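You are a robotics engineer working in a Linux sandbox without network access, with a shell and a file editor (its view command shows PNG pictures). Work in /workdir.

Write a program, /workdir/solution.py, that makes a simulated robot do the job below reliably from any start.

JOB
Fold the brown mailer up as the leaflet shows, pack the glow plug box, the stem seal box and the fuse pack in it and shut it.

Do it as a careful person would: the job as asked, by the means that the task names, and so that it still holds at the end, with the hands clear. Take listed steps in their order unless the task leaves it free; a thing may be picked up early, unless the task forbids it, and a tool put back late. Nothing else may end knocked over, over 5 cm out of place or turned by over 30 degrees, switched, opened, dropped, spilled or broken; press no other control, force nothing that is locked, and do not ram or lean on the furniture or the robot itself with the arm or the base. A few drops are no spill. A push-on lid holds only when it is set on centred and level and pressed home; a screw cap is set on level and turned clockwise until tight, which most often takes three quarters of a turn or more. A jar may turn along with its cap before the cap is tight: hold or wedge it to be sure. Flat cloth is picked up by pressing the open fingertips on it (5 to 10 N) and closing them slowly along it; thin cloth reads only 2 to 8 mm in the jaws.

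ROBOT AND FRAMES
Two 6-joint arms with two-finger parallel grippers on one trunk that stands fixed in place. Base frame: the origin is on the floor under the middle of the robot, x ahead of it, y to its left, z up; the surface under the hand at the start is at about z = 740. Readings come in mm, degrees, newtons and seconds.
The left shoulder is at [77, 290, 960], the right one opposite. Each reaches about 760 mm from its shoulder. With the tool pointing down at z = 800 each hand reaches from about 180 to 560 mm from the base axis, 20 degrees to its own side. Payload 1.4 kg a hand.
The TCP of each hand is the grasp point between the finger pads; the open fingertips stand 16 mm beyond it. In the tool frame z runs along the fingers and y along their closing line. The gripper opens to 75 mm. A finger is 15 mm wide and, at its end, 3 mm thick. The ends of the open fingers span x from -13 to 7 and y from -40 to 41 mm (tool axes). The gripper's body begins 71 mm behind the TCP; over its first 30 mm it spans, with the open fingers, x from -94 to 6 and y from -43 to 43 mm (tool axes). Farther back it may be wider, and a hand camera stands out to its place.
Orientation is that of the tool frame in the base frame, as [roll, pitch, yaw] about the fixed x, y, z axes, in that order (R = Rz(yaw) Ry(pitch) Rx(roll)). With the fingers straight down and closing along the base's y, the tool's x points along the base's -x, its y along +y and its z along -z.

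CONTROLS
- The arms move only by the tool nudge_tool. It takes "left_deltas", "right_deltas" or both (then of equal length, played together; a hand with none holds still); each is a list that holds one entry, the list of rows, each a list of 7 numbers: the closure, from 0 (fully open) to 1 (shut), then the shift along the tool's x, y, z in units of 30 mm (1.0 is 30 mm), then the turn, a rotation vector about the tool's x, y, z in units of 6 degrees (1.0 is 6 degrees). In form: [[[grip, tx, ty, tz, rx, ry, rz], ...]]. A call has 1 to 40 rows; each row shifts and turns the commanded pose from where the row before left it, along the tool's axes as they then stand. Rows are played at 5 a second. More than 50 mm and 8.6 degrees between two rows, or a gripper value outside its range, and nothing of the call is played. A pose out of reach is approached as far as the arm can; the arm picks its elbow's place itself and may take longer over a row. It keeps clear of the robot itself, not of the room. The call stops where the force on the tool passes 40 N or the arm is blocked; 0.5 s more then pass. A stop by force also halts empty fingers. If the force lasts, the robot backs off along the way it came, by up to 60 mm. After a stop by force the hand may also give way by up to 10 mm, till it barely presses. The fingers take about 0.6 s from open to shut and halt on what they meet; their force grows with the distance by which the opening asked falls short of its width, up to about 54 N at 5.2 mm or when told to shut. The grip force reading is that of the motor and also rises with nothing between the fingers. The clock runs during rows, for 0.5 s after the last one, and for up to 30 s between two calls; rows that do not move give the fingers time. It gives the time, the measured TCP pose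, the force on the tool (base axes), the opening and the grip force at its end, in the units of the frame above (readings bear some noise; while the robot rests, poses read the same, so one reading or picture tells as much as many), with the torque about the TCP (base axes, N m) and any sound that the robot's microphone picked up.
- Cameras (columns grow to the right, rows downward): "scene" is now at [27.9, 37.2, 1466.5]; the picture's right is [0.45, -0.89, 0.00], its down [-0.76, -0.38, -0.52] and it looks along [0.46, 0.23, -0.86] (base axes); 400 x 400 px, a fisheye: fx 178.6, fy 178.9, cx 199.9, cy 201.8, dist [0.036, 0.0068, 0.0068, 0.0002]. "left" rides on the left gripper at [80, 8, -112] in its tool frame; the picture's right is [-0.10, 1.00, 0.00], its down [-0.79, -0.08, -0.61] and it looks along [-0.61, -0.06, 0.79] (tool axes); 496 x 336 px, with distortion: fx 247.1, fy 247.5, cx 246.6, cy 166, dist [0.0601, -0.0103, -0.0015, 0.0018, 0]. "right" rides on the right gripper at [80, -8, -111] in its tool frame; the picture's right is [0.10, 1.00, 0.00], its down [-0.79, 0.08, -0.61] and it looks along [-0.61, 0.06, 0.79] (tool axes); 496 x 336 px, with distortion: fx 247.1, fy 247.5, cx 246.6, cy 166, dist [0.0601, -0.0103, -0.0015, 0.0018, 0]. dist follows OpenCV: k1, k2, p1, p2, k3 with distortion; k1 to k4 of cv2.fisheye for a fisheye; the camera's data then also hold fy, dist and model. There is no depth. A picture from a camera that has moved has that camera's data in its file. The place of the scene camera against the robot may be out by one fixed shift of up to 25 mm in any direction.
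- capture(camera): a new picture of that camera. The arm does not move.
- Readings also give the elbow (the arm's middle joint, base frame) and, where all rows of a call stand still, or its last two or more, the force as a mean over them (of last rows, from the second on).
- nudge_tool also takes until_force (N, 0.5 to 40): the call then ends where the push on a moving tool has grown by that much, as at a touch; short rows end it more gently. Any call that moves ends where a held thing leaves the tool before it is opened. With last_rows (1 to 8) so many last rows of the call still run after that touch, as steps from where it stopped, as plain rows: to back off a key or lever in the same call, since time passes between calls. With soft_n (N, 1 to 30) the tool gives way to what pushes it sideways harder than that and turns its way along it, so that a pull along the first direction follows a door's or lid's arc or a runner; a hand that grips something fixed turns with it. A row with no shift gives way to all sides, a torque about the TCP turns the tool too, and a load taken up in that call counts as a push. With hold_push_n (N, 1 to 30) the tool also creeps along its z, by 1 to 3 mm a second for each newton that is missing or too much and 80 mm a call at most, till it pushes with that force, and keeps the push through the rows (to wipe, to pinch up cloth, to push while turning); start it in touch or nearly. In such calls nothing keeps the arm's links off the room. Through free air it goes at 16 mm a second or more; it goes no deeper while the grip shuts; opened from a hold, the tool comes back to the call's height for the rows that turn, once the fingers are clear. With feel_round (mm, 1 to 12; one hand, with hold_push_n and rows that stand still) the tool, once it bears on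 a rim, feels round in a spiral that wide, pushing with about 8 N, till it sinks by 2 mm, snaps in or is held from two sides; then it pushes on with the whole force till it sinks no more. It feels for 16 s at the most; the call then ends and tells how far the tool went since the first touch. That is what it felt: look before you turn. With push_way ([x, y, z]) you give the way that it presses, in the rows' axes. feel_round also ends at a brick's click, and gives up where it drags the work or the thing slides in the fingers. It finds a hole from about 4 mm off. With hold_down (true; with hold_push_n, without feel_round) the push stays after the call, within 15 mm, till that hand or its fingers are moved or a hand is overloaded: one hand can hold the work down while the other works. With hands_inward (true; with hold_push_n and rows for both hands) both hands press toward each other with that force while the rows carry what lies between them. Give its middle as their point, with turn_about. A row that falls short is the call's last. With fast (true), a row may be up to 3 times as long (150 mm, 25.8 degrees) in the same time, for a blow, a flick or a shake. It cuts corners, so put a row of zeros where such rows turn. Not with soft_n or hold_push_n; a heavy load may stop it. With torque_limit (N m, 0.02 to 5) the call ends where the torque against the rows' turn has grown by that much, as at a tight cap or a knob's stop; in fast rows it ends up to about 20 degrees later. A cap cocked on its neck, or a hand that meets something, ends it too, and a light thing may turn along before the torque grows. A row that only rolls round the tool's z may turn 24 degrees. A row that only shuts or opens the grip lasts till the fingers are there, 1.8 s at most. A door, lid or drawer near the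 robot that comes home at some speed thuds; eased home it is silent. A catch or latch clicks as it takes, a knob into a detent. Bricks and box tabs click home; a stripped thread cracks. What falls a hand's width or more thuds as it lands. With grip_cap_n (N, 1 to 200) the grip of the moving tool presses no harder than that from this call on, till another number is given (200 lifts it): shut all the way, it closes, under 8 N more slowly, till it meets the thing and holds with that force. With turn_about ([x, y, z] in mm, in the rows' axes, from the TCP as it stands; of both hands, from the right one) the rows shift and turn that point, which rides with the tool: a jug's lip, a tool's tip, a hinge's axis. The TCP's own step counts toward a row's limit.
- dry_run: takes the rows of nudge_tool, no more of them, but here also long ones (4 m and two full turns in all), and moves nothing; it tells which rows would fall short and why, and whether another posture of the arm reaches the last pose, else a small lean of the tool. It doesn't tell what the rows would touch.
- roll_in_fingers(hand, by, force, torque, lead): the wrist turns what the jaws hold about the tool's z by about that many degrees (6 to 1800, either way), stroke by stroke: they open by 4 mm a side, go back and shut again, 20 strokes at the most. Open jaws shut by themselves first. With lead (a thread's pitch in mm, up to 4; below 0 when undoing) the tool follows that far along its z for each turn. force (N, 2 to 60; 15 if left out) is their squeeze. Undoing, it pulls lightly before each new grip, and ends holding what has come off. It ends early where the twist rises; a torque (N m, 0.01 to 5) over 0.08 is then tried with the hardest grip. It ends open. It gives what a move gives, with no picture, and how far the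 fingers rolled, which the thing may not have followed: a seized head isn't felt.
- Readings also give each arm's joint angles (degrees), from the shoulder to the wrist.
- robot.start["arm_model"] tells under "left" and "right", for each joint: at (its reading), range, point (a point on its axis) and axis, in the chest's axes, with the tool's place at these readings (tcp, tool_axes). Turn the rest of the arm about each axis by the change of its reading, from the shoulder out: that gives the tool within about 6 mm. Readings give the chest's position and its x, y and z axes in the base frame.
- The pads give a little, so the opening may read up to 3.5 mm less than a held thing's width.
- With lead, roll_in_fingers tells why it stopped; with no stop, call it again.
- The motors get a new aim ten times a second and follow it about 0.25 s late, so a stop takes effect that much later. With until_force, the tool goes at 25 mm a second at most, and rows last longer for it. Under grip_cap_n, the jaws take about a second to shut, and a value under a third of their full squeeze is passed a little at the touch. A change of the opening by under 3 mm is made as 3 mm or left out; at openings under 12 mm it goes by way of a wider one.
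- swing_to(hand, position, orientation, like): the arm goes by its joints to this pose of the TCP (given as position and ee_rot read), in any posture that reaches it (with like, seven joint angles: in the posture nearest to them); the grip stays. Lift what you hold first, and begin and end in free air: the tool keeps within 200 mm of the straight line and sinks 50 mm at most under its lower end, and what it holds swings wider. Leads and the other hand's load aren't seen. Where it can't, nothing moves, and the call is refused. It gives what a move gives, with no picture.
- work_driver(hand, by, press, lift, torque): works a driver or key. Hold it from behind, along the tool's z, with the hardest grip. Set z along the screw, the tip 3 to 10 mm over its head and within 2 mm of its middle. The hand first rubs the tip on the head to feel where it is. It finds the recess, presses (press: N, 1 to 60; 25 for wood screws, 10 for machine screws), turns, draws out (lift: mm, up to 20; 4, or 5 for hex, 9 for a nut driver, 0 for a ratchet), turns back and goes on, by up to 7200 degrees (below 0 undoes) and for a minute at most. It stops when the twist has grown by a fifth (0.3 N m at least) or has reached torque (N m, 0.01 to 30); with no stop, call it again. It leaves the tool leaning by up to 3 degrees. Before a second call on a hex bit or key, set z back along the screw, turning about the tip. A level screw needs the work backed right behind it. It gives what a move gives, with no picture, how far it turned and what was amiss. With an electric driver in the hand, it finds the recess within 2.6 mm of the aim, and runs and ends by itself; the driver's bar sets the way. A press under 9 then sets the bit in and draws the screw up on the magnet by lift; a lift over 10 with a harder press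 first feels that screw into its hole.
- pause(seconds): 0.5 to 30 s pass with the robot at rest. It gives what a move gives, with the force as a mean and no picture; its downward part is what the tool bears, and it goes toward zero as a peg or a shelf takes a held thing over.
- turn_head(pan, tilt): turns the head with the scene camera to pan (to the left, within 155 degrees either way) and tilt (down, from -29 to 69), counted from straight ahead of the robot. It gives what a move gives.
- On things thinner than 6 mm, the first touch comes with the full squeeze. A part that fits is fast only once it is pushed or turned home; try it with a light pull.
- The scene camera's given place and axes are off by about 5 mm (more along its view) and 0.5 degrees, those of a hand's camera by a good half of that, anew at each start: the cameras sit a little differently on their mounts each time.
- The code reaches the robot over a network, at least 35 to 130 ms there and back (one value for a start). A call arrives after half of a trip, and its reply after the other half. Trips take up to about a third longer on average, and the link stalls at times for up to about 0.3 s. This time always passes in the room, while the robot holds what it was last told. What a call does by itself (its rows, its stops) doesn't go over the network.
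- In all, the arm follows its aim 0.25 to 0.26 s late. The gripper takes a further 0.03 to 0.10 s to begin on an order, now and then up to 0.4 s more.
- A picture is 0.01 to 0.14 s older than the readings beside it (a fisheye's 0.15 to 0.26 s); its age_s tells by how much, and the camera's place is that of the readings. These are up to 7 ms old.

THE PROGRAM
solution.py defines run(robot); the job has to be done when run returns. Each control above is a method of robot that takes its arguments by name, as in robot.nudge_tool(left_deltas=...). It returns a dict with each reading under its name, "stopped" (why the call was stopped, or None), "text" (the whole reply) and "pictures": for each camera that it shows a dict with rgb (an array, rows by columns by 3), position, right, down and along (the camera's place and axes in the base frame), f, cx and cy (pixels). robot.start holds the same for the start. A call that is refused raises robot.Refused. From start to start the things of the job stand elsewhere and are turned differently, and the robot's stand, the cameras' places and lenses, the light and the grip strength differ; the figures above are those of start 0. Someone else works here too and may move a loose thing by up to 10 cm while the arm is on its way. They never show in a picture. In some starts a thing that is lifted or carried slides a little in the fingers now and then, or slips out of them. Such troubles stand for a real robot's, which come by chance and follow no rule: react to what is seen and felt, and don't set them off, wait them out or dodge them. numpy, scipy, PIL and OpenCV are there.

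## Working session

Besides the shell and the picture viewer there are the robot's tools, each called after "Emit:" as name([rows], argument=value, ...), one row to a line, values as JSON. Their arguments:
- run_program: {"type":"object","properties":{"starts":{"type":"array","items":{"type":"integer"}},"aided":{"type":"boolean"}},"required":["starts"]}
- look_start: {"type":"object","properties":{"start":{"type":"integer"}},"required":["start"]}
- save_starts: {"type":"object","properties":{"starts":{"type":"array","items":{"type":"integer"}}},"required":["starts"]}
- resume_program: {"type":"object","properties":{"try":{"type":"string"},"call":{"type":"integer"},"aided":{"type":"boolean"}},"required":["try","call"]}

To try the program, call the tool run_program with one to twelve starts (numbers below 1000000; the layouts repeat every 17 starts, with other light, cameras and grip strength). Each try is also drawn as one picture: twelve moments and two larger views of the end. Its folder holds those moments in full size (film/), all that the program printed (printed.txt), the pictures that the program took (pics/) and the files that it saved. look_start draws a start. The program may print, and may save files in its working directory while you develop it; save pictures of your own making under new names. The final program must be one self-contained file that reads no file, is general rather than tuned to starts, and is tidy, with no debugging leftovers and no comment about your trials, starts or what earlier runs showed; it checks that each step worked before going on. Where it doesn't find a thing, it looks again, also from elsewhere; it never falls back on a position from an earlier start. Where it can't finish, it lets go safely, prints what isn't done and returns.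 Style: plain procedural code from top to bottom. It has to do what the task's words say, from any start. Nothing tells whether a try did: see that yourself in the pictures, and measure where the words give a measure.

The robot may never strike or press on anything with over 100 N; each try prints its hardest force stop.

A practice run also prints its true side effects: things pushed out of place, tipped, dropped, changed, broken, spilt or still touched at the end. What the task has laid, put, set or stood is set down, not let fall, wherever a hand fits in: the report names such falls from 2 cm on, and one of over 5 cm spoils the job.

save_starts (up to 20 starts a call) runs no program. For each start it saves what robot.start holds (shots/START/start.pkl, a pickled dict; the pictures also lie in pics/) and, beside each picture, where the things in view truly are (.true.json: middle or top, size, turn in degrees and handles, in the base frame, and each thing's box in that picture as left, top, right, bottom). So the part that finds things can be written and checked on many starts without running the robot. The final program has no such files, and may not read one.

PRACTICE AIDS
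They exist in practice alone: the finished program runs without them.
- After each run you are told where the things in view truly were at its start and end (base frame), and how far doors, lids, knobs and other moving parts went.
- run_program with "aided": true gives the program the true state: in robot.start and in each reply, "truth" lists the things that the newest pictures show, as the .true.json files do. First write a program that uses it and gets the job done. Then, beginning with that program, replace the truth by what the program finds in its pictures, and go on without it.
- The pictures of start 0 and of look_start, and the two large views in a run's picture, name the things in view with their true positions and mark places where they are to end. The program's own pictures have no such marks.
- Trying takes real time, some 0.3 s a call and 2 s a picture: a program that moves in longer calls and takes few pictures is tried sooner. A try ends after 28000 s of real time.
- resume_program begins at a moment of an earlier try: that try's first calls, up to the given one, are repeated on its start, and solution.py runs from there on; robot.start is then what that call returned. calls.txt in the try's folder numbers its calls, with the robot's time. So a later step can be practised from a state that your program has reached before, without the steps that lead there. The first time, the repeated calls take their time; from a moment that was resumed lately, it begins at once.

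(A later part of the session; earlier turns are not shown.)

```bash
cd /workdir && cat src/30_steps.py src/40_walls.py src/70_lid.py src/90_run.py
```

```text
# ---------------------------------------------------------------- getting ready

WORKPLACE = vec(356, 0, -103)


def in_room(tip, tool, opening):
    """A waypoint given in the robot's base frame."""
    return vec(*tip), tool, opening, np.zeros(3)


def parked(side):
    return in_room((230, 480 * side * -1, 960), aim(-Z, (1, -0.6 * side, 0)), 75)


def turn_head(pan=0, tilt=60):
    now["reading"] = now["robot"].turn_head(pan=pan, tilt=tilt)


def look_around():
    """Views of the table, one after the other: from the head, from the head turned aside, from the hands."""
    yield take_view(0)
    for pan, tilt in [(0, 66), (30, 56), (-30, 56)]:
        turn_head(pan, tilt)
        view = take_view(0)
        turn_head()
        yield view
    for side in HANDS:
        for tip, lean in [((350, -side * 380, 930), -0.12), ((480, -side * 340, 940), 0.15)]:
            travel({side: in_room(tip, aim((lean, 0, -1), X), 75)})
            view = take_view(side)
            travel({side: parked(side)})
            yield view


def search(find, what):
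    for view in look_around():
        found = find(view)
        if found is not None:
            return found
    raise GiveUp(f"the {what} is not to be seen")


def begin(robot):
    now.update(robot=robot, reading=robot.start, arm_model=robot.start["arm_model"],
               chest=vec(*robot.start["chest position"]), calibration=FIRST_GUESS, doubt=FIRST_DOUBT,
               box=WORKPLACE.copy(), folds={}, goal={}, command={}, clicks=0)
    for side in HANDS:
        take_stock(side)


def survey_views(side):
    """Pictures of the blank from one hand in many postures."""
    views, flip = [], vec(1, -side, 1)
    for tip, pointing, slant in [
        ((330, 220, 120), (0, 0, -1), (1, -0.8, 0)),
        ((480, 190, 80), (0, 0, -1), (0, -1, 0)),
        ((540, 150, 130), (0.4, -0.6, -0.6), (-0.3, -1, 0)),
        ((430, 170, 100), (0, -0.7, -0.7), (1, 0, 0)),
        ((330, 130, 100), (0.3, -0.7, -0.6), (1, 0.3, 0)),
        ((300, 100, 70), (0, 0, -1), (1, 0, 0)),
        ((350, 20, 90), (0, -0.2, -1), (0.3, -1, 0)),
        ((430, 20, 70), (0.4, -0.1, -1), (1, 0, 0)),
    ]:
        move({side: in_room(flip * tip + TABLE * Z, aim(flip * pointing, flip * slant), 75)}, step=40, rest=2)
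        views.append(take_view(side))
    move({side: parked(side)}, step=45)
    return views


def survey():
    """Calibrate arms and cameras on the flat blank, which has to lie still meanwhile."""
    for _ in range(3):
        views = [locate({})]
        first = now["box"].copy()
        for side in HANDS:
            views += survey_views(side)
        locate({})
        if np.abs(now["box"] - first).max() < 3 and calibrate(views):
            return
        note("RETRY survey")  #dev
        now["box"] = search(find_blank, "flat mailer")
    raise GiveUp("the flat mailer could not be measured")


# ---------------------------------------------------------------- front and back wall

FRONT_AT_REST = 74


def finger(point, toward, tool, opening, push=(0, 0, 0)):
    """A waypoint that puts one finger's tip at a point: the finger that lies toward a direction."""
    across = tool[:, 1] * np.sign(tool[:, 1] @ toward)
    return pose(point - across * opening / 2, tool, opening, push)


def leaning(side, lean, slant=Y):
    """Tool axes for fingers that point down and by so many degrees inward from their own side."""
    return aim((-side * sin(lean), 0, -cos(lean)), slant)


def backed_off(side, distance, opening=None):
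    """The hand's last waypoint, drawn back along the fingers."""
    tip, tool, last_opening, _ = now["goal"][side]
    return tip - distance * tool[:, 2], tool, last_opening if opening is None else opening, np.zeros(3)


def peel_ear(side, y, lean):
    """Lift a flat ear by friction on its edge while the other hand holds the blank."""
    out, length, opening, tool = side * X, 57, 30, leaning(side, lean)
    edge, spot, holder = vec(side * 157, y, 0), vec(-side * 10, y, 0), leaning(-side, 20)
    move({side: finger(edge + 8 * out + 45 * Z, out, tool, opening), -side: pose(spot + 45 * Z, holder, 0)})
    move({side: finger(edge + 8 * out + 5 * Z, out, tool, opening), -side: pose(spot + 8 * Z, holder, 0)},
         step=15, rest=1)
    move({side: finger(edge + 8 * out, out, tool, opening), -side: pose(spot + 3 * Z, holder, 0, 3 * out - 17 * Z)},
         step=3, rest=1)
    bear_down(side, 9, 12)
    outer_finger = np.sign(tool[:, 1] @ out) * opening / 2 * Y
    edge[2] = tip_of(side, outer_finger)[2]
    move({side: [finger(edge + 8 * out, out, tool, opening, -3 * Z),
                 finger(edge, out, tool, opening, -10 * out - 3.5 * Z)]}, step=2, rest=1)
    note("edge", edge, tip_of(side, outer_finger))  #dev
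    hinge = vec(tip_of(side, outer_finger)[0], y, edge[2]) - length * out
    sweep = [hinge + length * (out * cos(angle) + Z * sin(angle)) for angle in range(0, 49, 4)]
    move({side: [finger(point, out, tool, opening, -10 * out) for point in sweep]}, step=4, rest=2)
    move({side: [finger(sweep[-1] + 4 * out + 4 * Z, out, tool, opening),
                 finger(sweep[-1] + 35 * out + 10 * Z, out, tool, opening)]}, step=8)


def ear_grip(side, wall, wall_angle, ear_angle, skew, slant, radius=30):
    """Fingertip place and tool axes for pinching an ear, at these angles of the wall and the ear."""
    way = 1 if wall == "back" else -1
    axes, shift = panel_frames({wall: wall_angle, (wall + " ear", side): ear_angle})[wall + " ear", side]
    tool = aim(axes @ (-side * cos(skew), -way * sin(skew), 0), axes @ Y * way * slant)
    return axes @ (side * (99.8 + radius), way * 112, 1.5) + shift, tool


def pinch_lifted_ear(side, wall, skew, slant):
    """Slide one finger under an ear that stands ajar and pinch it."""
    out, opening = side * X, 56
    tip, tool = ear_grip(side, wall, 0, 45, skew, slant)
    steep = ear_grip(side, wall, 0, 45, 21, slant)[1]
    under = tool[:, 1] * np.sign(tool[:, 1] @ out)
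    move({side: [finger(vec(side * x, tip[1], z), out, steep, opening) for x, z in [(195, 35), (178, 15), (166, 13)]]},
         step=12, turn=6, rest=1)
    low = 9 + np.clip(lag_of(side)[2], -4, 4)
    move({side: [finger(vec(side * x, tip[1], low), out, steep, opening) for x in (162, 140)]}, step=6)
    move({side: [finger(tip + 6 * under, out, steep, 30), finger(tip + 3 * under, out, steep, 12), pose(tip, tool, 12)]},
         step=5, turn=5)
    set_jaws(side, 0, 4)
    return has_card(side)


def swing_wall(side, wall, stations, skew, slant, radius=30):
    """Turn a wall by its pinched ear. Each station gives the wall's angle, the ear's and the mailer's place."""
    path = []
    for a, b in zip(stations, stations[1:]):
        for wall_angle, ear_angle, *place in np.linspace(a, b, 5)[1:]:
            now["box"] = vec(*place)
            path.append(pose(*ear_grip(side, wall, wall_angle, ear_angle, skew, slant, radius), 0))
    move({side: path}, step=12, turn=4, rest=2)
    now["folds"].update({wall: wall_angle - 6, (wall + " ear", side): ear_angle})
    if not has_card(side):
        raise GiveUp(f"the {wall} wall slipped out of the fingers")


def withdraw(side, by):
    """Move a hand clear of the mailer, then to its parking place."""
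    move({side: shifted(side, by)}, step=20)
    travel({side: parked(side)})


def let_go(side):
    move({side: backed_off(side, 0, 36)}, rest=3)
    move({side: shifted(side, (side * 60, 0, 10))}, step=20)
    withdraw(side, (side * 40, -30, 50))


def take_flat_ear(wall, place, skew, slant):
    """Slide the mailer to a place, peel a wall's right ear off the table and pinch it."""
    for lean in (10, 13, 8, 11, 15):
        slide_mailer([place])
        peel_ear(1, 97 if wall == "back" else -97, lean)
        if pinch_lifted_ear(1, wall, skew, slant):
            withdraw(-1, (-45, 0, 70))
            return
        note("RETRY peel")  #dev
        set_jaws(1, 30)
        withdraw(1, (50, 0, 40))
        withdraw(-1, (-45, 0, 70))
        locate({})
    raise GiveUp(f"the {wall} wall could not be lifted")


def hand_over_back_wall():
    """Take the half raised back wall by its left ear too, and let go of the right one."""
    for _ in range(3):
        measure([take_view(0)], {"back": 10, ("back ear", 1): 10})
        tip, tool = ear_grip(-1, "back", now["folds"]["back"], 0, 52, -1, 24)
        travel({-1: pose(tip + vec(-90, 0, 40), tool, 40)})
        measure([take_view(0), take_view(-1)], {"back": 5, ("back ear", 1): 5}, (5, 5, 2), (12, 8, 5, 4, 3))
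        tip, tool = ear_grip(-1, "back", now["folds"]["back"], 0, 52, -1, 24)
        move({-1: [pose(tip - 55 * X, tool, 40), pose(tip, tool, 40)]}, step=12, rest=1)
        set_jaws(-1, 0, 4)
        if has_card(-1):
            set_jaws(1, 36)
            move({1: backed_off(1, 60)}, step=20)
            travel({1: parked(1)})
            return
        note("RETRY handover")  #dev
        let_go(-1)
    raise GiveUp("the back wall could not be handed over")


def fold_back_wall():
    """Raise the back wall and hold it overbent for a while, so that it stays nearly upright."""
    take_flat_ear("back", WORKPLACE, 21, 1)
    first, middle, last = now["box"].copy(), vec(370, 0, -87), vec(400, 0, -86)
    swing_wall(1, "back", [(0, 45, *first), (40, 42, *(first + middle) / 2), (78, 38, *middle)], 21, 1)
    hand_over_back_wall()
    first = now["box"].copy()
    swing_wall(-1, "back", [(now["folds"]["back"], 0, *first), (105, 0, *(first + last) / 2), (136, 0, *last)], 52, -1, 24)
    wait(20)
    swing_wall(-1, "back", [(136, 0, *last), (105, 0, *last), (82, 0, *last)], 52, -1, 24)
    let_go(-1)
    locate({"back": 10, ("back ear", 1): 15})
    if now["folds"]["back"] < 50:
        raise GiveUp("the back wall does not stay up")


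def fold_front_wall():
    """Raise the front wall in the same way."""
    take_flat_ear("front", vec(470, 0, -79), 39, -1)
    first, last = now["box"].copy(), vec(370, 0, -90)
    swing_wall(1, "front", [(0, 45, *first), (30, 36, *first), (65, 14, *(first + last) / 2), (100, 0, *last),
                            (131, -6, *last)], 39, -1)
    wait(20)
    swing_wall(1, "front", [(131, -6, *last), (105, 0, *last), (80, 3, *last)], 39, -1)
    let_go(1)
    now["folds"]["front"] = FRONT_AT_REST
    if sticks_out(locate({"back": 5}), {"front": 25}) > 0.6:
        raise GiveUp("the front wall does not stay up")


# ---------------------------------------------------------------- wings, tuck flap and lid

def edge_tool(side, panel):
    """Tool axes that shut across the lid or the tuck flap and reach it from one side and from its free end."""
    axes = panel_frames(now["folds"])[panel][0]
    return aim(axes @ (-side * cos(34), -sin(34), 0), axes @ -Y)


def edge_grip(side, panel, across, opening, clear=0.0):
    """A waypoint with the fingers astride the lid or the tuck flap, so far from its middle line."""
    tool = edge_tool(side, panel)
    point = on_panel(panel, (side * across, 214 if panel == "lid" else 294, 2), now["folds"])
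    return pose(point - clear * tool[:, 2], tool, opening)


def pinch_edge(side, panel, across):
    """Pinch the lid, from over a flat wing, or the tuck flap. Tells whether the card is in the fingers."""
    travel({side: edge_grip(side, panel, 185, 66, 20)})
    move({side: [edge_grip(side, panel, 120, 66, 15), edge_grip(side, panel, across, 66)]}, step=15, rest=1)
    set_jaws(side, 0, 4)
    return has_card(side)


def leave_edge(side, panel, opening):
    set_jaws(side, opening)
    move({side: [edge_grip(side, panel, 120, opening, 15), edge_grip(side, panel, 185, opening, 20)]}, step=15)


def hold_lid(side, panel, across):
    """Hold the upright lid, and with it the mailer, by its own edge or by the tuck flap's."""
    for _ in range(3):
        if pinch_edge(side, panel, across):
            now["folds"]["lid"] = 7
            move({side: edge_grip(side, panel, across, 0)}, step=5, rest=1)
            return
        note("RETRY lid")  #dev
        leave_edge(side, panel, 66)
        measure([take_view(0), view_from_side(side)], {"lid": 3}, (8, 8, 3))
    raise GiveUp("the lid could not be held")


def wing_pusher(side, angle):
    """A waypoint with the front finger against the outside of a wing that stands at this angle."""
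    axes, shift = panel_frames({**now["folds"], ("wing", side): angle})["wing", side]
    tool = rot(-side * np.interp(angle, (0, 100), (9, 0)) * Z) @ edge_tool(side, "lid")
    force = np.interp(angle, (-20, 10, 90, 130), (0, 4, 4, 2))
    return finger(axes @ (side * 134, 214, -3) + shift, -Y, tool, 70, force * axes[:, 2])


def fold_wing(side):
    """Sweep a wing round and pinch it flat for a moment only, after which it springs back to square."""
    for _ in range(3):
        start = wing_pusher(side, -36)
        travel({side: beside(start, (side * 90, 0, 40))})
        move({side: start}, step=20)
        move({side: [wing_pusher(side, angle) for angle in np.linspace(-10, 130, 10)]}, step=6, rest=1)
        move({side: [edge_grip(side, "lid", 63, opening) for opening in (60, 46, 32, 20)]})
        set_jaws(side, 0)
        folded = 4 < opening_of(side) < 10
        leave_edge(side, "lid", 60)
        if folded:
            now["folds"]["wing", side] = 92
            return
        note("RETRY wing")  #dev
    raise GiveUp("a wing of the lid could not be folded")


def crease_tuck_flap(side):
    """Bend the pinched tuck flap forward and let it go, so that it stays half bent."""
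    def bent(*stations):
        path = []
        for now["folds"]["lid"], now["folds"]["tuck"] in stations:
            path.append(edge_grip(side, "tuck", 50, 0)[:3] + (-3 * Z,))
        return path

    move({side: bent(*np.linspace((7, 0), (2, 86), 8))}, step=8, turn=5)
    wait(5)
    move({side: bent(*np.linspace((2, 86), (4, 48), 4))}, step=8, turn=5)
    leave_edge(side, "tuck", 30)
    withdraw(side, (side * 30, 0, 0))


def fold_lid_flaps():
    """Fold both wings and the tuck flap, each hand in turn holding the lid for the other."""
    now["folds"].update(back=90, lid=0)
    keep_in_place()
    look_closely({"lid": 3})
    now["folds"]["lid"] += 2
    hold_lid(1, "lid", 77)
    fold_wing(-1)
    hold_lid(-1, "tuck", 50)
    leave_edge(1, "lid", 50)
    fold_wing(1)
    withdraw(1, (30, 0, 0))
    crease_tuck_flap(-1)


def lid_cup(lid, tuck, inward=0.0, down=0.0, clear=0.0):
    """A waypoint with one of the right fingertips on the tuck flap and the other on the lid, or over it."""
    folds = {**now["folds"], "lid": lid, "tuck": tuck}
    front = on_panel("tuck", (5, np.interp(lid, (60, 73), (294, 285)), -1), folds)
    rear = on_panel("lid", (5, 232, -1), folds)
    span = rear - front
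    forward = max(10, np.degrees(np.arctan2(span[2], span[1])))
    tool = aim((-0.5, sin(forward), -cos(forward)), -X)
    return finger(front - (2.5 + clear) * tool[:, 2], -Y, tool, np.linalg.norm(span), (0, inward, -down))


def lid_presser(lid):
    """A waypoint with the rear one of the right fingertips on top of the lid, near its front edge."""
    point = on_panel("lid", (5, 236, -3), {**now["folds"], "lid": lid})
    return finger(point, Y, aim((-0.5, sin(15), -cos(15)), -X), 42, -2.5 * Z)


def back_stop(push=0.0, clear=0.0):
    """A waypoint with the left hand's shut fingers against the outside of the back wall."""
    return pose((0, 68 + clear, 42), aim((cos(12), -sin(12), -1), X), 0, -push * Y)


def tuck_in():
    """Bring the lid down and steer the tuck flap inside the front wall, while the left hand backs the mailer."""
    lid, tuck = now["folds"]["lid"], now["folds"]["tuck"]
    above = lid_cup(lid, tuck, clear=40)
    travel({1: beside(above, (110, 0, 10))})
    move({1: [above, lid_cup(lid, tuck, clear=8)]}, step=15)
    move({1: [lid_cup(*station) for station in np.linspace((lid, tuck), (46, 66), 7)]}, step=6, rest=1)
    travel({-1: beside(back_stop(), (-170, 0, 25))})
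    move({-1: [beside(back_stop(clear=18), (-120, 0, 10)), back_stop(clear=18), back_stop(clear=3)]}, step=15, rest=1)
    stations = [*np.linspace((46, 66, 0.5, 0), (47, 117, 3, 0), 7), *np.linspace((52, 117, 2.5, 2), (72, 107, 1.5, 3), 5)]
    for station in stations:
        move({1: lid_cup(*station), -1: back_stop(station[2])}, step=4, rest=1)
    move({1: lid_presser(82), -1: back_stop(clear=15)}, step=4, turn=5)
    move({-1: [shifted(-1, (-120, 0, 10)), shifted(-1, (-170, -15, 25))]}, step=15)
    travel({-1: parked(-1)})


def press_lid():
    move({1: [lid_presser(86), lid_presser(90)]}, step=4, rest=1)
    bear_down(1, 12, 18)
    set_jaws(1, 42)
    move({1: shifted(1, 30 * Z)}, step=5, rest=2)
    move({1: [shifted(1, (0, -30, 60)), shifted(1, (130, -30, 80))]}, step=20)
    now["folds"].update(lid=90, tuck=90)


def shut_lid():
    for _ in range(3):
        tuck_in()
        press_lid()
        view = view_from_above(1, 0)
        note("open", [round(sticks_out(view, {"lid": lid, "tuck": 56}), 2) for lid in (25, 54)])  #dev
        if max(sticks_out(view, {"lid": lid, "tuck": 56}) for lid in (25, 54)) < 0.3:
            return
        note("RETRY shut")  #dev
        now["folds"].update(lid=50, tuck=56)
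        look_closely({"lid": 8, "tuck": 5})
        travel({-1: parked(-1)})
    raise GiveUp("the lid does not stay shut")


# ---------------------------------------------------------------- the job

STEPS = {
    "lay the flat mailer ready": lay_blank_ready,
    "raise the back wall": fold_back_wall,
    "raise the front wall": fold_front_wall,
    "fold the ears in": fold_ears,
    "lock the right side": lock_right_side,
    "lock the left side": lock_left_side,
    "pack the cartons": pack_cartons,
    "fold the flaps of the lid": fold_lid_flaps,
    "shut the lid": shut_lid,
}


def let_go_safely(side):
    """Set down a carton if the hand has one, open the fingers and draw them clear."""
    take_stock(side)
    if now["goal"][side][2] == 0 and opening_of(side) > 30:
        bear_down(side, 8, 130)
    set_jaws(side, min(opening_of(side) + 20, 75), grip_cap_n=200)
    if tip_of(side)[2] < 200:
        move({side: backed_off(side, 70)}, step=15)
    withdraw(side, (side * 60, 0, 20))


def run(robot):
    begin(robot)
    undone = list(STEPS)
    try:
        while undone:
            STEPS[undone[0]]()
            undone.pop(0)
        print("The mailer is folded, packed and shut.")
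    except (GiveUp, robot.Refused) as reason:
        for side in HANDS:
            with suppress(GiveUp, robot.Refused):
                let_go_safely(side)
        print(f"Stopped: {reason}. Not done: {', '.join(undone)}.")
```

```bash
cd /workdir && cat src/devhead.py dev/full.py dev/build.py dev/lf.sh dev/sum.sh dev/seat2.py; python3 dev/seat2.py '070*'
```

```text
import pickle as _pk, glob as _gl, sys as _sys
np.set_printoptions(precision=1, suppress=True, linewidth=220)
DEV = {"log": None, "views": [], "marks": {}, "truth": {}}
SHORT = {"front wall": "F", "back wall": "B", "lid": "lid", "tuck flap": "tuck"}
for _s in ("left", "right"):
    for _k, _v in {"front ear": "fe", "back ear": "be", "outer wall": "o", "wall top": "t", "inner wall": "i", "lid wing": "w"}.items():
        SHORT[_s + " " + _k] = _s[0].upper() + _v
def note(*a):
    if DEV["log"] is None: DEV["log"] = open("log.txt", "w")
    print(*a, file=DEV["log"], flush=True)
def truth(name, r=None):
    return next((t for t in (r or now["reading"]).get("truth", []) if t["name"] == name), None)
def parts(r=None, changed=False):
    r = r or now["reading"]; m = truth("brown mailer", r); d = {}
    if m: d["box"] = f"({m['centre'][0]:.0f},{m['centre'][1]:.0f},{m['yaw']:.0f}" + (f" z{m['centre'][2]-741:.0f} t{m['tilt']}" if m["tilt"] or m["centre"][2] > 742 else "") + ")"
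    d.update({SHORT[t['name'][13:]] + "=": f"{t['now']:.0f}".replace("-0", "0") for t in sorted(r.get("truth", []), key=lambda t: t["name"]) if "now" in t})
    old = DEV.setdefault("old", {})
    out = " ".join(k + v for k, v in d.items() if (v != old.get(k, "0") if changed else v != "0"))
    old.update(d)
    return out
def report(paths, bad=False):
    r = now["reading"]; f = _sys._getframe(2)
    name = f.f_code.co_name
    extra = [l.replace("the held thing left the tool; the commanded pose is now the measured one", "LEFT")[:150] for l in r["text"].split("\n") if not l.startswith(("stops so far", "t:", "left_", "right_", "chest", "head", "left joints", "right joints"))]
    if name in DEV.get("quiet", ("travel", "withdraw", "bear_down")) and not extra: return
    if name in ("set_jaws", "travel"): name = f.f_back.f_code.co_name
    s = f"{r['t']:.0f} {name[:10]} "
    for side in paths:
        h = HANDS[side]
        s += f"{h[0]}{tip_of(side).round()} e{(tip_of(side) - to_box(now['goal'][side][0])).round()} F{-(r[h + '_contact_force'] @ box_frame()[1]).round()} o{r[h + '_opening']:.0f} "
    note(s, parts(changed=True), *(["!!"] if extra and "heard" not in extra[0] else []), *extra)
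    if (truth("brown mailer") or {"tilt": 0})["tilt"] > 25: note("!!! FAILED tipped"); raise GiveUp("tipped")
def keep_view(view, reply):
    DEV["views"].append(dict(view, truth=reply.get("truth"), now={k: _pk.loads(_pk.dumps(v)) for k, v in now.items() if k not in ("robot", "reading")}))
    _pk.dump(DEV["views"][-1], open(f"view{len(DEV['views']) - 1:03d}.pkl", "wb"))
def _key(r): return (r["t"], *r["left_position"], *r["right_position"])
def mark(name):
    wait(0.5); now["mark"] = name
    DEV["marks"][_key(now["reading"])] = _pk.dumps({k: v for k, v in now.items() if k not in ("robot", "reading")})
    _pk.dump(DEV["marks"], open("marks.pkl", "wb"))
    parts(changed=True); note("=== MARK", name, "t", now["reading"]["t"], " ".join(k + v for k, v in DEV["old"].items() if k == "box" or abs(float(v)) > 3).replace("box(", "("), "own", now["box"].round())
def resumed(robot):
    k = np.array(_key(robot.start))
    M = [(np.abs(np.array(m) - k).sum(), -i, f, m, d) for i, f in enumerate(sorted(_gl.glob("/workdir/runs/*/marks.pkl"))) for m, d in _pk.load(open(f, "rb")).items()]
    best = min(M, key=lambda m: m[:2])
    note("resumed", best[2][14:], round(best[0], 1))
    now["clicks"] = 0
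    now.update(_pk.loads(best[4]))
    now["robot"], now["reading"] = robot, robot.start
    return now.get("mark")
def need(name, **ranges):
    take_view(0); mark(name); parts(changed=True)
    seen = [SHORT[t['name'][13:]] for t in now["reading"].get("truth", []) if "now" in t]
    for k, (lo, hi) in ranges.items():
        v = DEV.get("old", {}).get(k + "=")
        if v is not None and k in seen and not lo <= float(v) <= hi:
            note("!!! FAILED", name, k, v); raise GiveUp(name)
STAGES=list(zip(["placed","back","front","ears","first side","sides","packed","flaps","shut"],STEPS.values(),
 [{},dict(B=(60,100)),dict(F=(60,100)),dict(Lfe=(75,105),Lbe=(75,105),Rfe=(75,105),Rbe=(75,105)),dict(Ri=(85,95),Ro=(87,93)),dict(Li=(85,95),Lo=(87,93)),{},{},dict(lid=(86,95))]))
def run(robot):
  try:
    if robot.start["t"]>1: todo=STAGES[[s[0] for s in STAGES].index(resumed(robot))+1:]
    else: begin(robot);todo=STAGES
    for name,do,ranges in todo:
        do()
        need(name,**ranges)
        if name==STOP: break
  except GiveUp as e:
    note("!!! GAVE UP",e);take_view(0);mark("gave up")
    for side in HANDS:
        with suppress(GiveUp,robot.Refused): let_go_safely(side)
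"""build.py [final] < extra code : concatenates src/ into solution.py"""
import sys,glob,re
final=len(sys.argv)>1 and sys.argv[1]=='final'
src=[open(f).read() for f in sorted(glob.glob('/workdir/src/[0-9]*.py'))]
if final: text=''.join(l for l in ''.join(src).splitlines(True) if not l.rstrip().endswith('#dev'))
else: text=''.join(src)+'\n'+open('/workdir/src/devhead.py').read()+sys.stdin.read()
compile(text,'solution.py','exec')
open('/workdir/solution.py','w').write(text)
#!/bin/bash
# lf.sh RUN t0 t1 [regex] compact log
awk -v a=$2 -v b=$3 '$1+0>0{t=$1} t>=a&&t<=b' /workdir/runs/$1/log.txt | grep -E "${4:-.}" | sed -E 's/ !! stopped in row.*LEFT/ L/; s/\. / /g; s/\.\]/]/g; s/ +/ /g; s/\[ /[/g; s/!! stopped.*limit/STOP/; s/ \(the readings.*//' | cut -c1-${W:-150}
#!/bin/bash
n=${1:-$(ls -d /workdir/runs/*/ | sort -V | tail -1 | xargs basename | cut -d_ -f1)}
for d in $(ls -d /workdir/runs/${n}_*/ | sort -V); do s=${d##*start}; s=${s%/}
echo "## $(basename $d) L$((s%17)): $(grep MARK $d/log.txt | sed -E 's/=== MARK (.*) t ([0-9]+).*/\1@\2/' | tail -${2:-1} | tr '\n' ' ') $(grep -c ^park $d/log.txt) parks $(grep -E "RETRY|^moved" $d/log.txt | cut -c1-60| tr '\n' ' ')"
grep -E '!!' $d/log.txt | sed -E 's/^([0-9]+ [a-z_]+).*!! /\1 /; s/out of reach, approached as far as the arm can//; s/\(1 is at the shoulder\)//' | cut -c1-130 | head -4; grep -E "Error" $d/printed.txt | tail -1
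done
import glob,re,sys
for d in sorted(glob.glob('/workdir/runs/'+sys.argv[1])):
    st={};out={}
    for l in open(d+'/log.txt'):
        st.update(re.findall(r' (\w+)=(-?\d+)',l));w=l.split()
        if len(w)<3 or not w[1].startswith(('strad','pinch_u','seat_t','bear_d')): continue
        m=re.search(r'([lr])\[([^\]]*)\] e\[([^\]]*)\] F\[([^\]]*)\] o(\d+)',l);S=m[1].upper()
        if S+'i' not in st or int(st[S+'i'])<30 or ('Lw' in st and int(st['Lw'])>50): continue
        o=out.setdefault(S,dict(s=[],last=None,n=0,BF=(st['B'],st['F'])))
        c=' CLICK' if 'click' in l else ''
        key=(m[5],st[S+'i'],st[S+'t'])
        if key!=o['last'] or c: o['s'].append(f"o{m[5]}:{st[S+'t']}/{int(st[S+'i'])+int(st[S+'t'])}z{m[2].split()[2].rstrip('.')}f{m[4].split()[2].strip('-.')}{c}")
        o['last']=key;o['BF']=(st['B'],st['F'])
    for S,o in out.items():
        s=o['s'];k=next((i for i,x in enumerate(s) if 'CLICK' in x),None)
        print(d[-4:],S,'BF',*o['BF'],len(s),' '.join(s[2:6]),'..',' '.join(s[max(6,k-3):k+1]+['..']+s[-2:] if k is not None else s[-8:]))
1751 R BF 91 91 71 o8:69/180z13f4 o22:69/177z13f1 o14:70/178z19f2 o15:70/178z15f9 .. o9:70/180z17f15 o15:72/175z17f12 o9:70/180z16f18 o16:73/174z16f18 o16:72/173z16f19 o9:70/180z16f18 o16:73/174z17f17 o16:72/174z18f0
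1752 R BF 91 90 59 o8:69/180z12f0 o22:69/177z13f2 o15:69/177z19f2 o15:70/178z13f10 .. o8:69/180z16f8 o15:69/179z15f13 o9:76/181z14f15 o15:82/180z14f10 CLICK .. o9:90/181z12f18 o15:90/180z13f15
1752 L BF 91 89 22 o9:68/180z11f0 o22:70/178z12f2 o15:70/178z19f2 o15:70/177z14f7 .. o15:69/179z15f2 o8:75/180z15f1 o16:76/179z14f0 o16:81/179z12f11 CLICK .. o8:91/181z13f3 o15:90/179z13f0
1754 R BF 90 91 35 o8:68/180z13f3 o22:69/175z13f1 o16:72/173z18f7 o9:69/180z18f9 .. o15:69/179z16f1 o15:70/179z15f12 o8:71/181z16f11 o15:80/179z15f5 CLICK .. o8:82/180z15f8 o15:82/179z15f1
1756 R BF 91 91 36 o8:69/181z12f2 o22:72/172z13f1 o16:72/174z17f8 o15:72/174z17f7 .. o15:79/180z15f0 o8:79/180z15f0 o15:79/179z15f0 o15:80/179z14f6 CLICK .. o8:82/181z14f1 o15:81/179z14f0
1756 L BF 91 89 24 o8:68/180z10f1 o22:70/178z11f0 o14:70/178z19f2 o15:70/178z14f8 .. o14:69/178z15f7 o8:75/180z14f6 o15:77/179z14f1 o15:81/180z14f5 CLICK .. o15:90/180z12f14 o14:90/180z14f2
1759 R BF 88 91 63 o8:67/180z12f1 o22:72/174z12f1 o16:72/174z17f10 o9:69/180z17f10 .. o8:76/180z16f1 o16:76/179z16f0 o16:79/179z15f10 o8:81/181z15f8 CLICK .. o8:81/180z16f1 o16:81/179z16f1
1759 L BF 89 89 11 o8:71/180z11f0 o21:77/179z11f0 o15:80/180z18f1 o15:80/179z14f2 CLICK .. .. o8:91/180z12f20 o16:91/179z12f19
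1761 R BF 89 83 31 o8:68/180z12f0 o22:66/173z12f1 o15:67/175z17f4 o15:70/175z14f10 .. o15:70/179z15f15 o9:75/180z15f13 o15:78/179z14f9 o15:80/180z13f16 CLICK .. o9:91/181z12f19 o15:91/180z13f15
1761 L BF 89 89 15 o9:69/180z15f6 o22:69/178z13f1 o15:69/178z19f2 o15:70/178z14f9 .. o15:69/179z15f0 o9:70/180z15f1 o15:81/179z14f1 o15:87/181z12f14 o8:90/181z12f15 o16:89/179z14f0 o8:89/180z14f1 o16:88/179z14f0
1766 R BF 91 91 72 o8:67/180z12f1 o22:64/169z13f2 o15:64/175z18f3 o15:65/175z15f8 .. o16:65/176z17f2 o8:66/180z18f4 o15:65/176z18f0 o16:70/176z16f18 o8:69/180z16f18 o15:66/174z18f1 o8:67/180z18f0 o15:65/175z18f0
```

```bash
cd /workdir && grep -n "MARK" runs/070_start1754/log.txt | cut -c1-200; dev/lf.sh 070_start1754 860 965 | head -70
```

```text
168:=== MARK placed t 365.0 (359,-5,-101) own [ 358.   -5. -101.]
192:=== MARK back t 457.6 (404,-2,-86) Rbe=10 B=74 own [406.  -1. -85.]
219:=== MARK front t 550.6 (371,-2,-91) Rbe=10 B=69 Rfe=4 F=74 own [371.  -2. -90.]
261:=== MARK ears t 728.1 (380,0,-90) Lfe=87 Rbe=92 B=55 Lbe=88 Rfe=88 Ro=39 F=74 own [379.   1. -90.]
339:=== MARK first side t 886.5 (391,3,-89) Lfe=77 Rbe=90 B=90 Lbe=86 Rfe=90 Ri=97 Ro=90 Rt=82 F=91 own [391.   2. -90.]
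441:=== MARK gave up t 1052.2 (414,13,-93) Lfe=56 Rbe=90 B=90 Lbe=56 Rfe=90 Ri=97 Ro=90 Rt=82 F=90 own [412.   9. -92.]
861 pinch_unde r[101 18 16] e[1 0 2] F[1 0 1] o15 Rt=69
862 pinch_unde r[101 18 15] e[1 -0 3] F[-3 5 -12] o15 Ri=109 Rt=70
863 pinch_unde r[101 18 16] e[1 0 3] F[-2 4 -11] o8 Lfe=88 Ri=110 Rt=71
865 pinch_unde r[100 19 15] e[1 1 2] F[-2 3 -5] o15 Ri=99 Rt=80 heard: click, click
866 pinch_unde r[100 19 15] e[1 1 2] F[-2 3 -5] o15 
868 pinch_unde r[101 19 15] e[1 1 2] F[-4 6 -8] o8 Ri=98 Rt=82
870 pinch_unde r[101 20 15] e[2 2 3] F[-0 -0 -1] o15 Ri=97
871 seat_tabs r[101 19 16] e[1 1 -2] F[-1 -1 2] o15 
872 leave_side r[101 19 28] e[1 1 -1] F[1 -3 2] o30 
874 leave_side r[95 -23 90] e[-4 2 -0] F[3 -2 1] o30 
880 lock_right l[-86 -3 93] e[-1 3 -5] F[-1 -2 2] o60 Lbe=86 Lfe=77 lid=0
measured [390.9 2.2 -89.5] {'back': 88} 46 of 55
=== MARK first side t 886.5 (391,3,-89) Lfe=77 Rbe=90 B=90 Lbe=86 Rfe=90 Ri=97 Ro=90 Rt=82 F=91 own [391 2 -90]
895 hold_front r[57 -65 55] e[-1 -2 1] F[0 -1 -2] o50 
897 hold_front r[57 -64 55] e[-1 -1 1] F[-2 2 -2] o3 box(388,4,-89 z3 t2) F=90
898 hold_front r[58 -61 55] e[0 0 1] F[-3 2 -1] o3 box(412,9,-92)
measured [412.4 8.8 -92.3] {'back': 91} 53 of 92
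903 scoop_side l[-277 -9 17] e[-2 -1 1] F[-0 0 -1] o0 r[62 -63 67] e[3 -2 -2] F[2 -2 1] o2 box(409,3,-93 z2 t1)
905 scoop_side l[-224 -12 16] e[1 -4 -0] F[1 -0 2] o0 
906 scoop_side l[-222 -7 39] e[-1 1 -1] F[2 -3 3] o0 r[52 -60 62] e[-6 0 8] F[-7 2 -19] o2 box(413,12,-93)
912 roll_side l[-88 -10 91] e[-0 -2 -0] F[1 0 -3] o55 
916 roll_side l[-81 -4 42] e[8 4 5] F[1 1 -2] o32 Lbe=82 Lfe=68
918 straddle_s l[-85 -8 13] e[-0 0 1] F[-0 -0 -2] o39 Lbe=75 Lfe=46
920 straddle_s l[-98 -9 10] e[-0 -1 -2] F[-3 -1 2] o14 Lfe=42
922 straddle_s l[-100 -9 9] e[-1 -1 -3] F[-2 -3 1] o0 Lfe=49
923 straddle_s l[-100 -8 10] e[-1 -0 -2] F[-1 -0 2] o22 Lbe=68 Lfe=36
926 straddle_s l[-100 16 18] e[-0 -2 0] F[0 -0 -3] o15 Lbe=63 Lfe=58
936 pinch_unde l[-101 18 4] e[-2 -0 2] F[1 3 -9] o15 box(414,12,-93) Lbe=56 Lfe=45
938 pinch_unde l[-100 19 5] e[-1 1 2] F[0 1 -5] o8 Lbe=60 Lfe=49
940 pinch_unde l[-101 20 5] e[-1 2 2] F[1 2 -6] o15 Lbe=56 Lfe=47
941 pinch_unde l[-101 20 5] e[-1 2 2] F[1 2 -7] o15 
942 pinch_unde l[-99 20 5] e[1 2 2] F[1 3 -7] o10 Lbe=59 Lfe=49
944 pinch_unde l[-101 21 5] e[-1 3 3] F[-0 1 -5] o14 Lbe=56 Lfe=48
945 pinch_unde l[-101 21 5] e[-1 3 3] F[1 3 -5] o14 
947 pinch_unde l[-99 22 5] e[0 4 3] F[2 3 -5] o5 Lbe=62 Lfe=52
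948 pinch_unde l[-100 22 5] e[0 4 3] F[1 2 -4] o15 Lbe=55 Lfe=49
949 pinch_unde l[-100 22 5] e[0 4 3] F[1 1 -5] o15 
951 pinch_unde l[-99 22 5] e[0 4 3] F[-2 -1 -6] o0 Lbe=68 Lfe=57
952 pinch_unde l[-98 22 5] e[1 4 3] F[-1 0 -4] o15 Lbe=56 Lfe=49
953 pinch_unde l[-99 22 4] e[1 4 4] F[-0 1 -7] o15 
955 pinch_unde l[-99 23 4] e[0 5 4] F[3 4 -9] o8 Lbe=60 Lfe=53
956 pinch_unde l[-99 23 5] e[1 5 4] F[-0 -0 -8] o15 Lbe=56 Lfe=51
957 pinch_unde l[-99 23 5] e[1 5 4] F[-1 0 -7] o15 
959 pinch_unde l[-99 23 5] e[1 5 4] F[0 0 -8] o10 Lbe=59 Lfe=53
960 pinch_unde l[-99 24 5] e[1 6 4] F[-1 2 -4] o15 Lbe=55 Lfe=51
961 pinch_unde l[-99 24 5] e[1 6 4] F[-1 2 -6] o15 
963 pinch_unde l[-99 24 4] e[1 6 4] F[-2 -0 -6] o6 Lbe=62 Lfe=55
964 pinch_unde l[-99 24 4] e[1 6 4] F[-0 2 -7] o14 Lbe=55 Lfe=51
965 pinch_unde l[-99 24 4] e[1 6 4] F[1 1 -6] o14 
```

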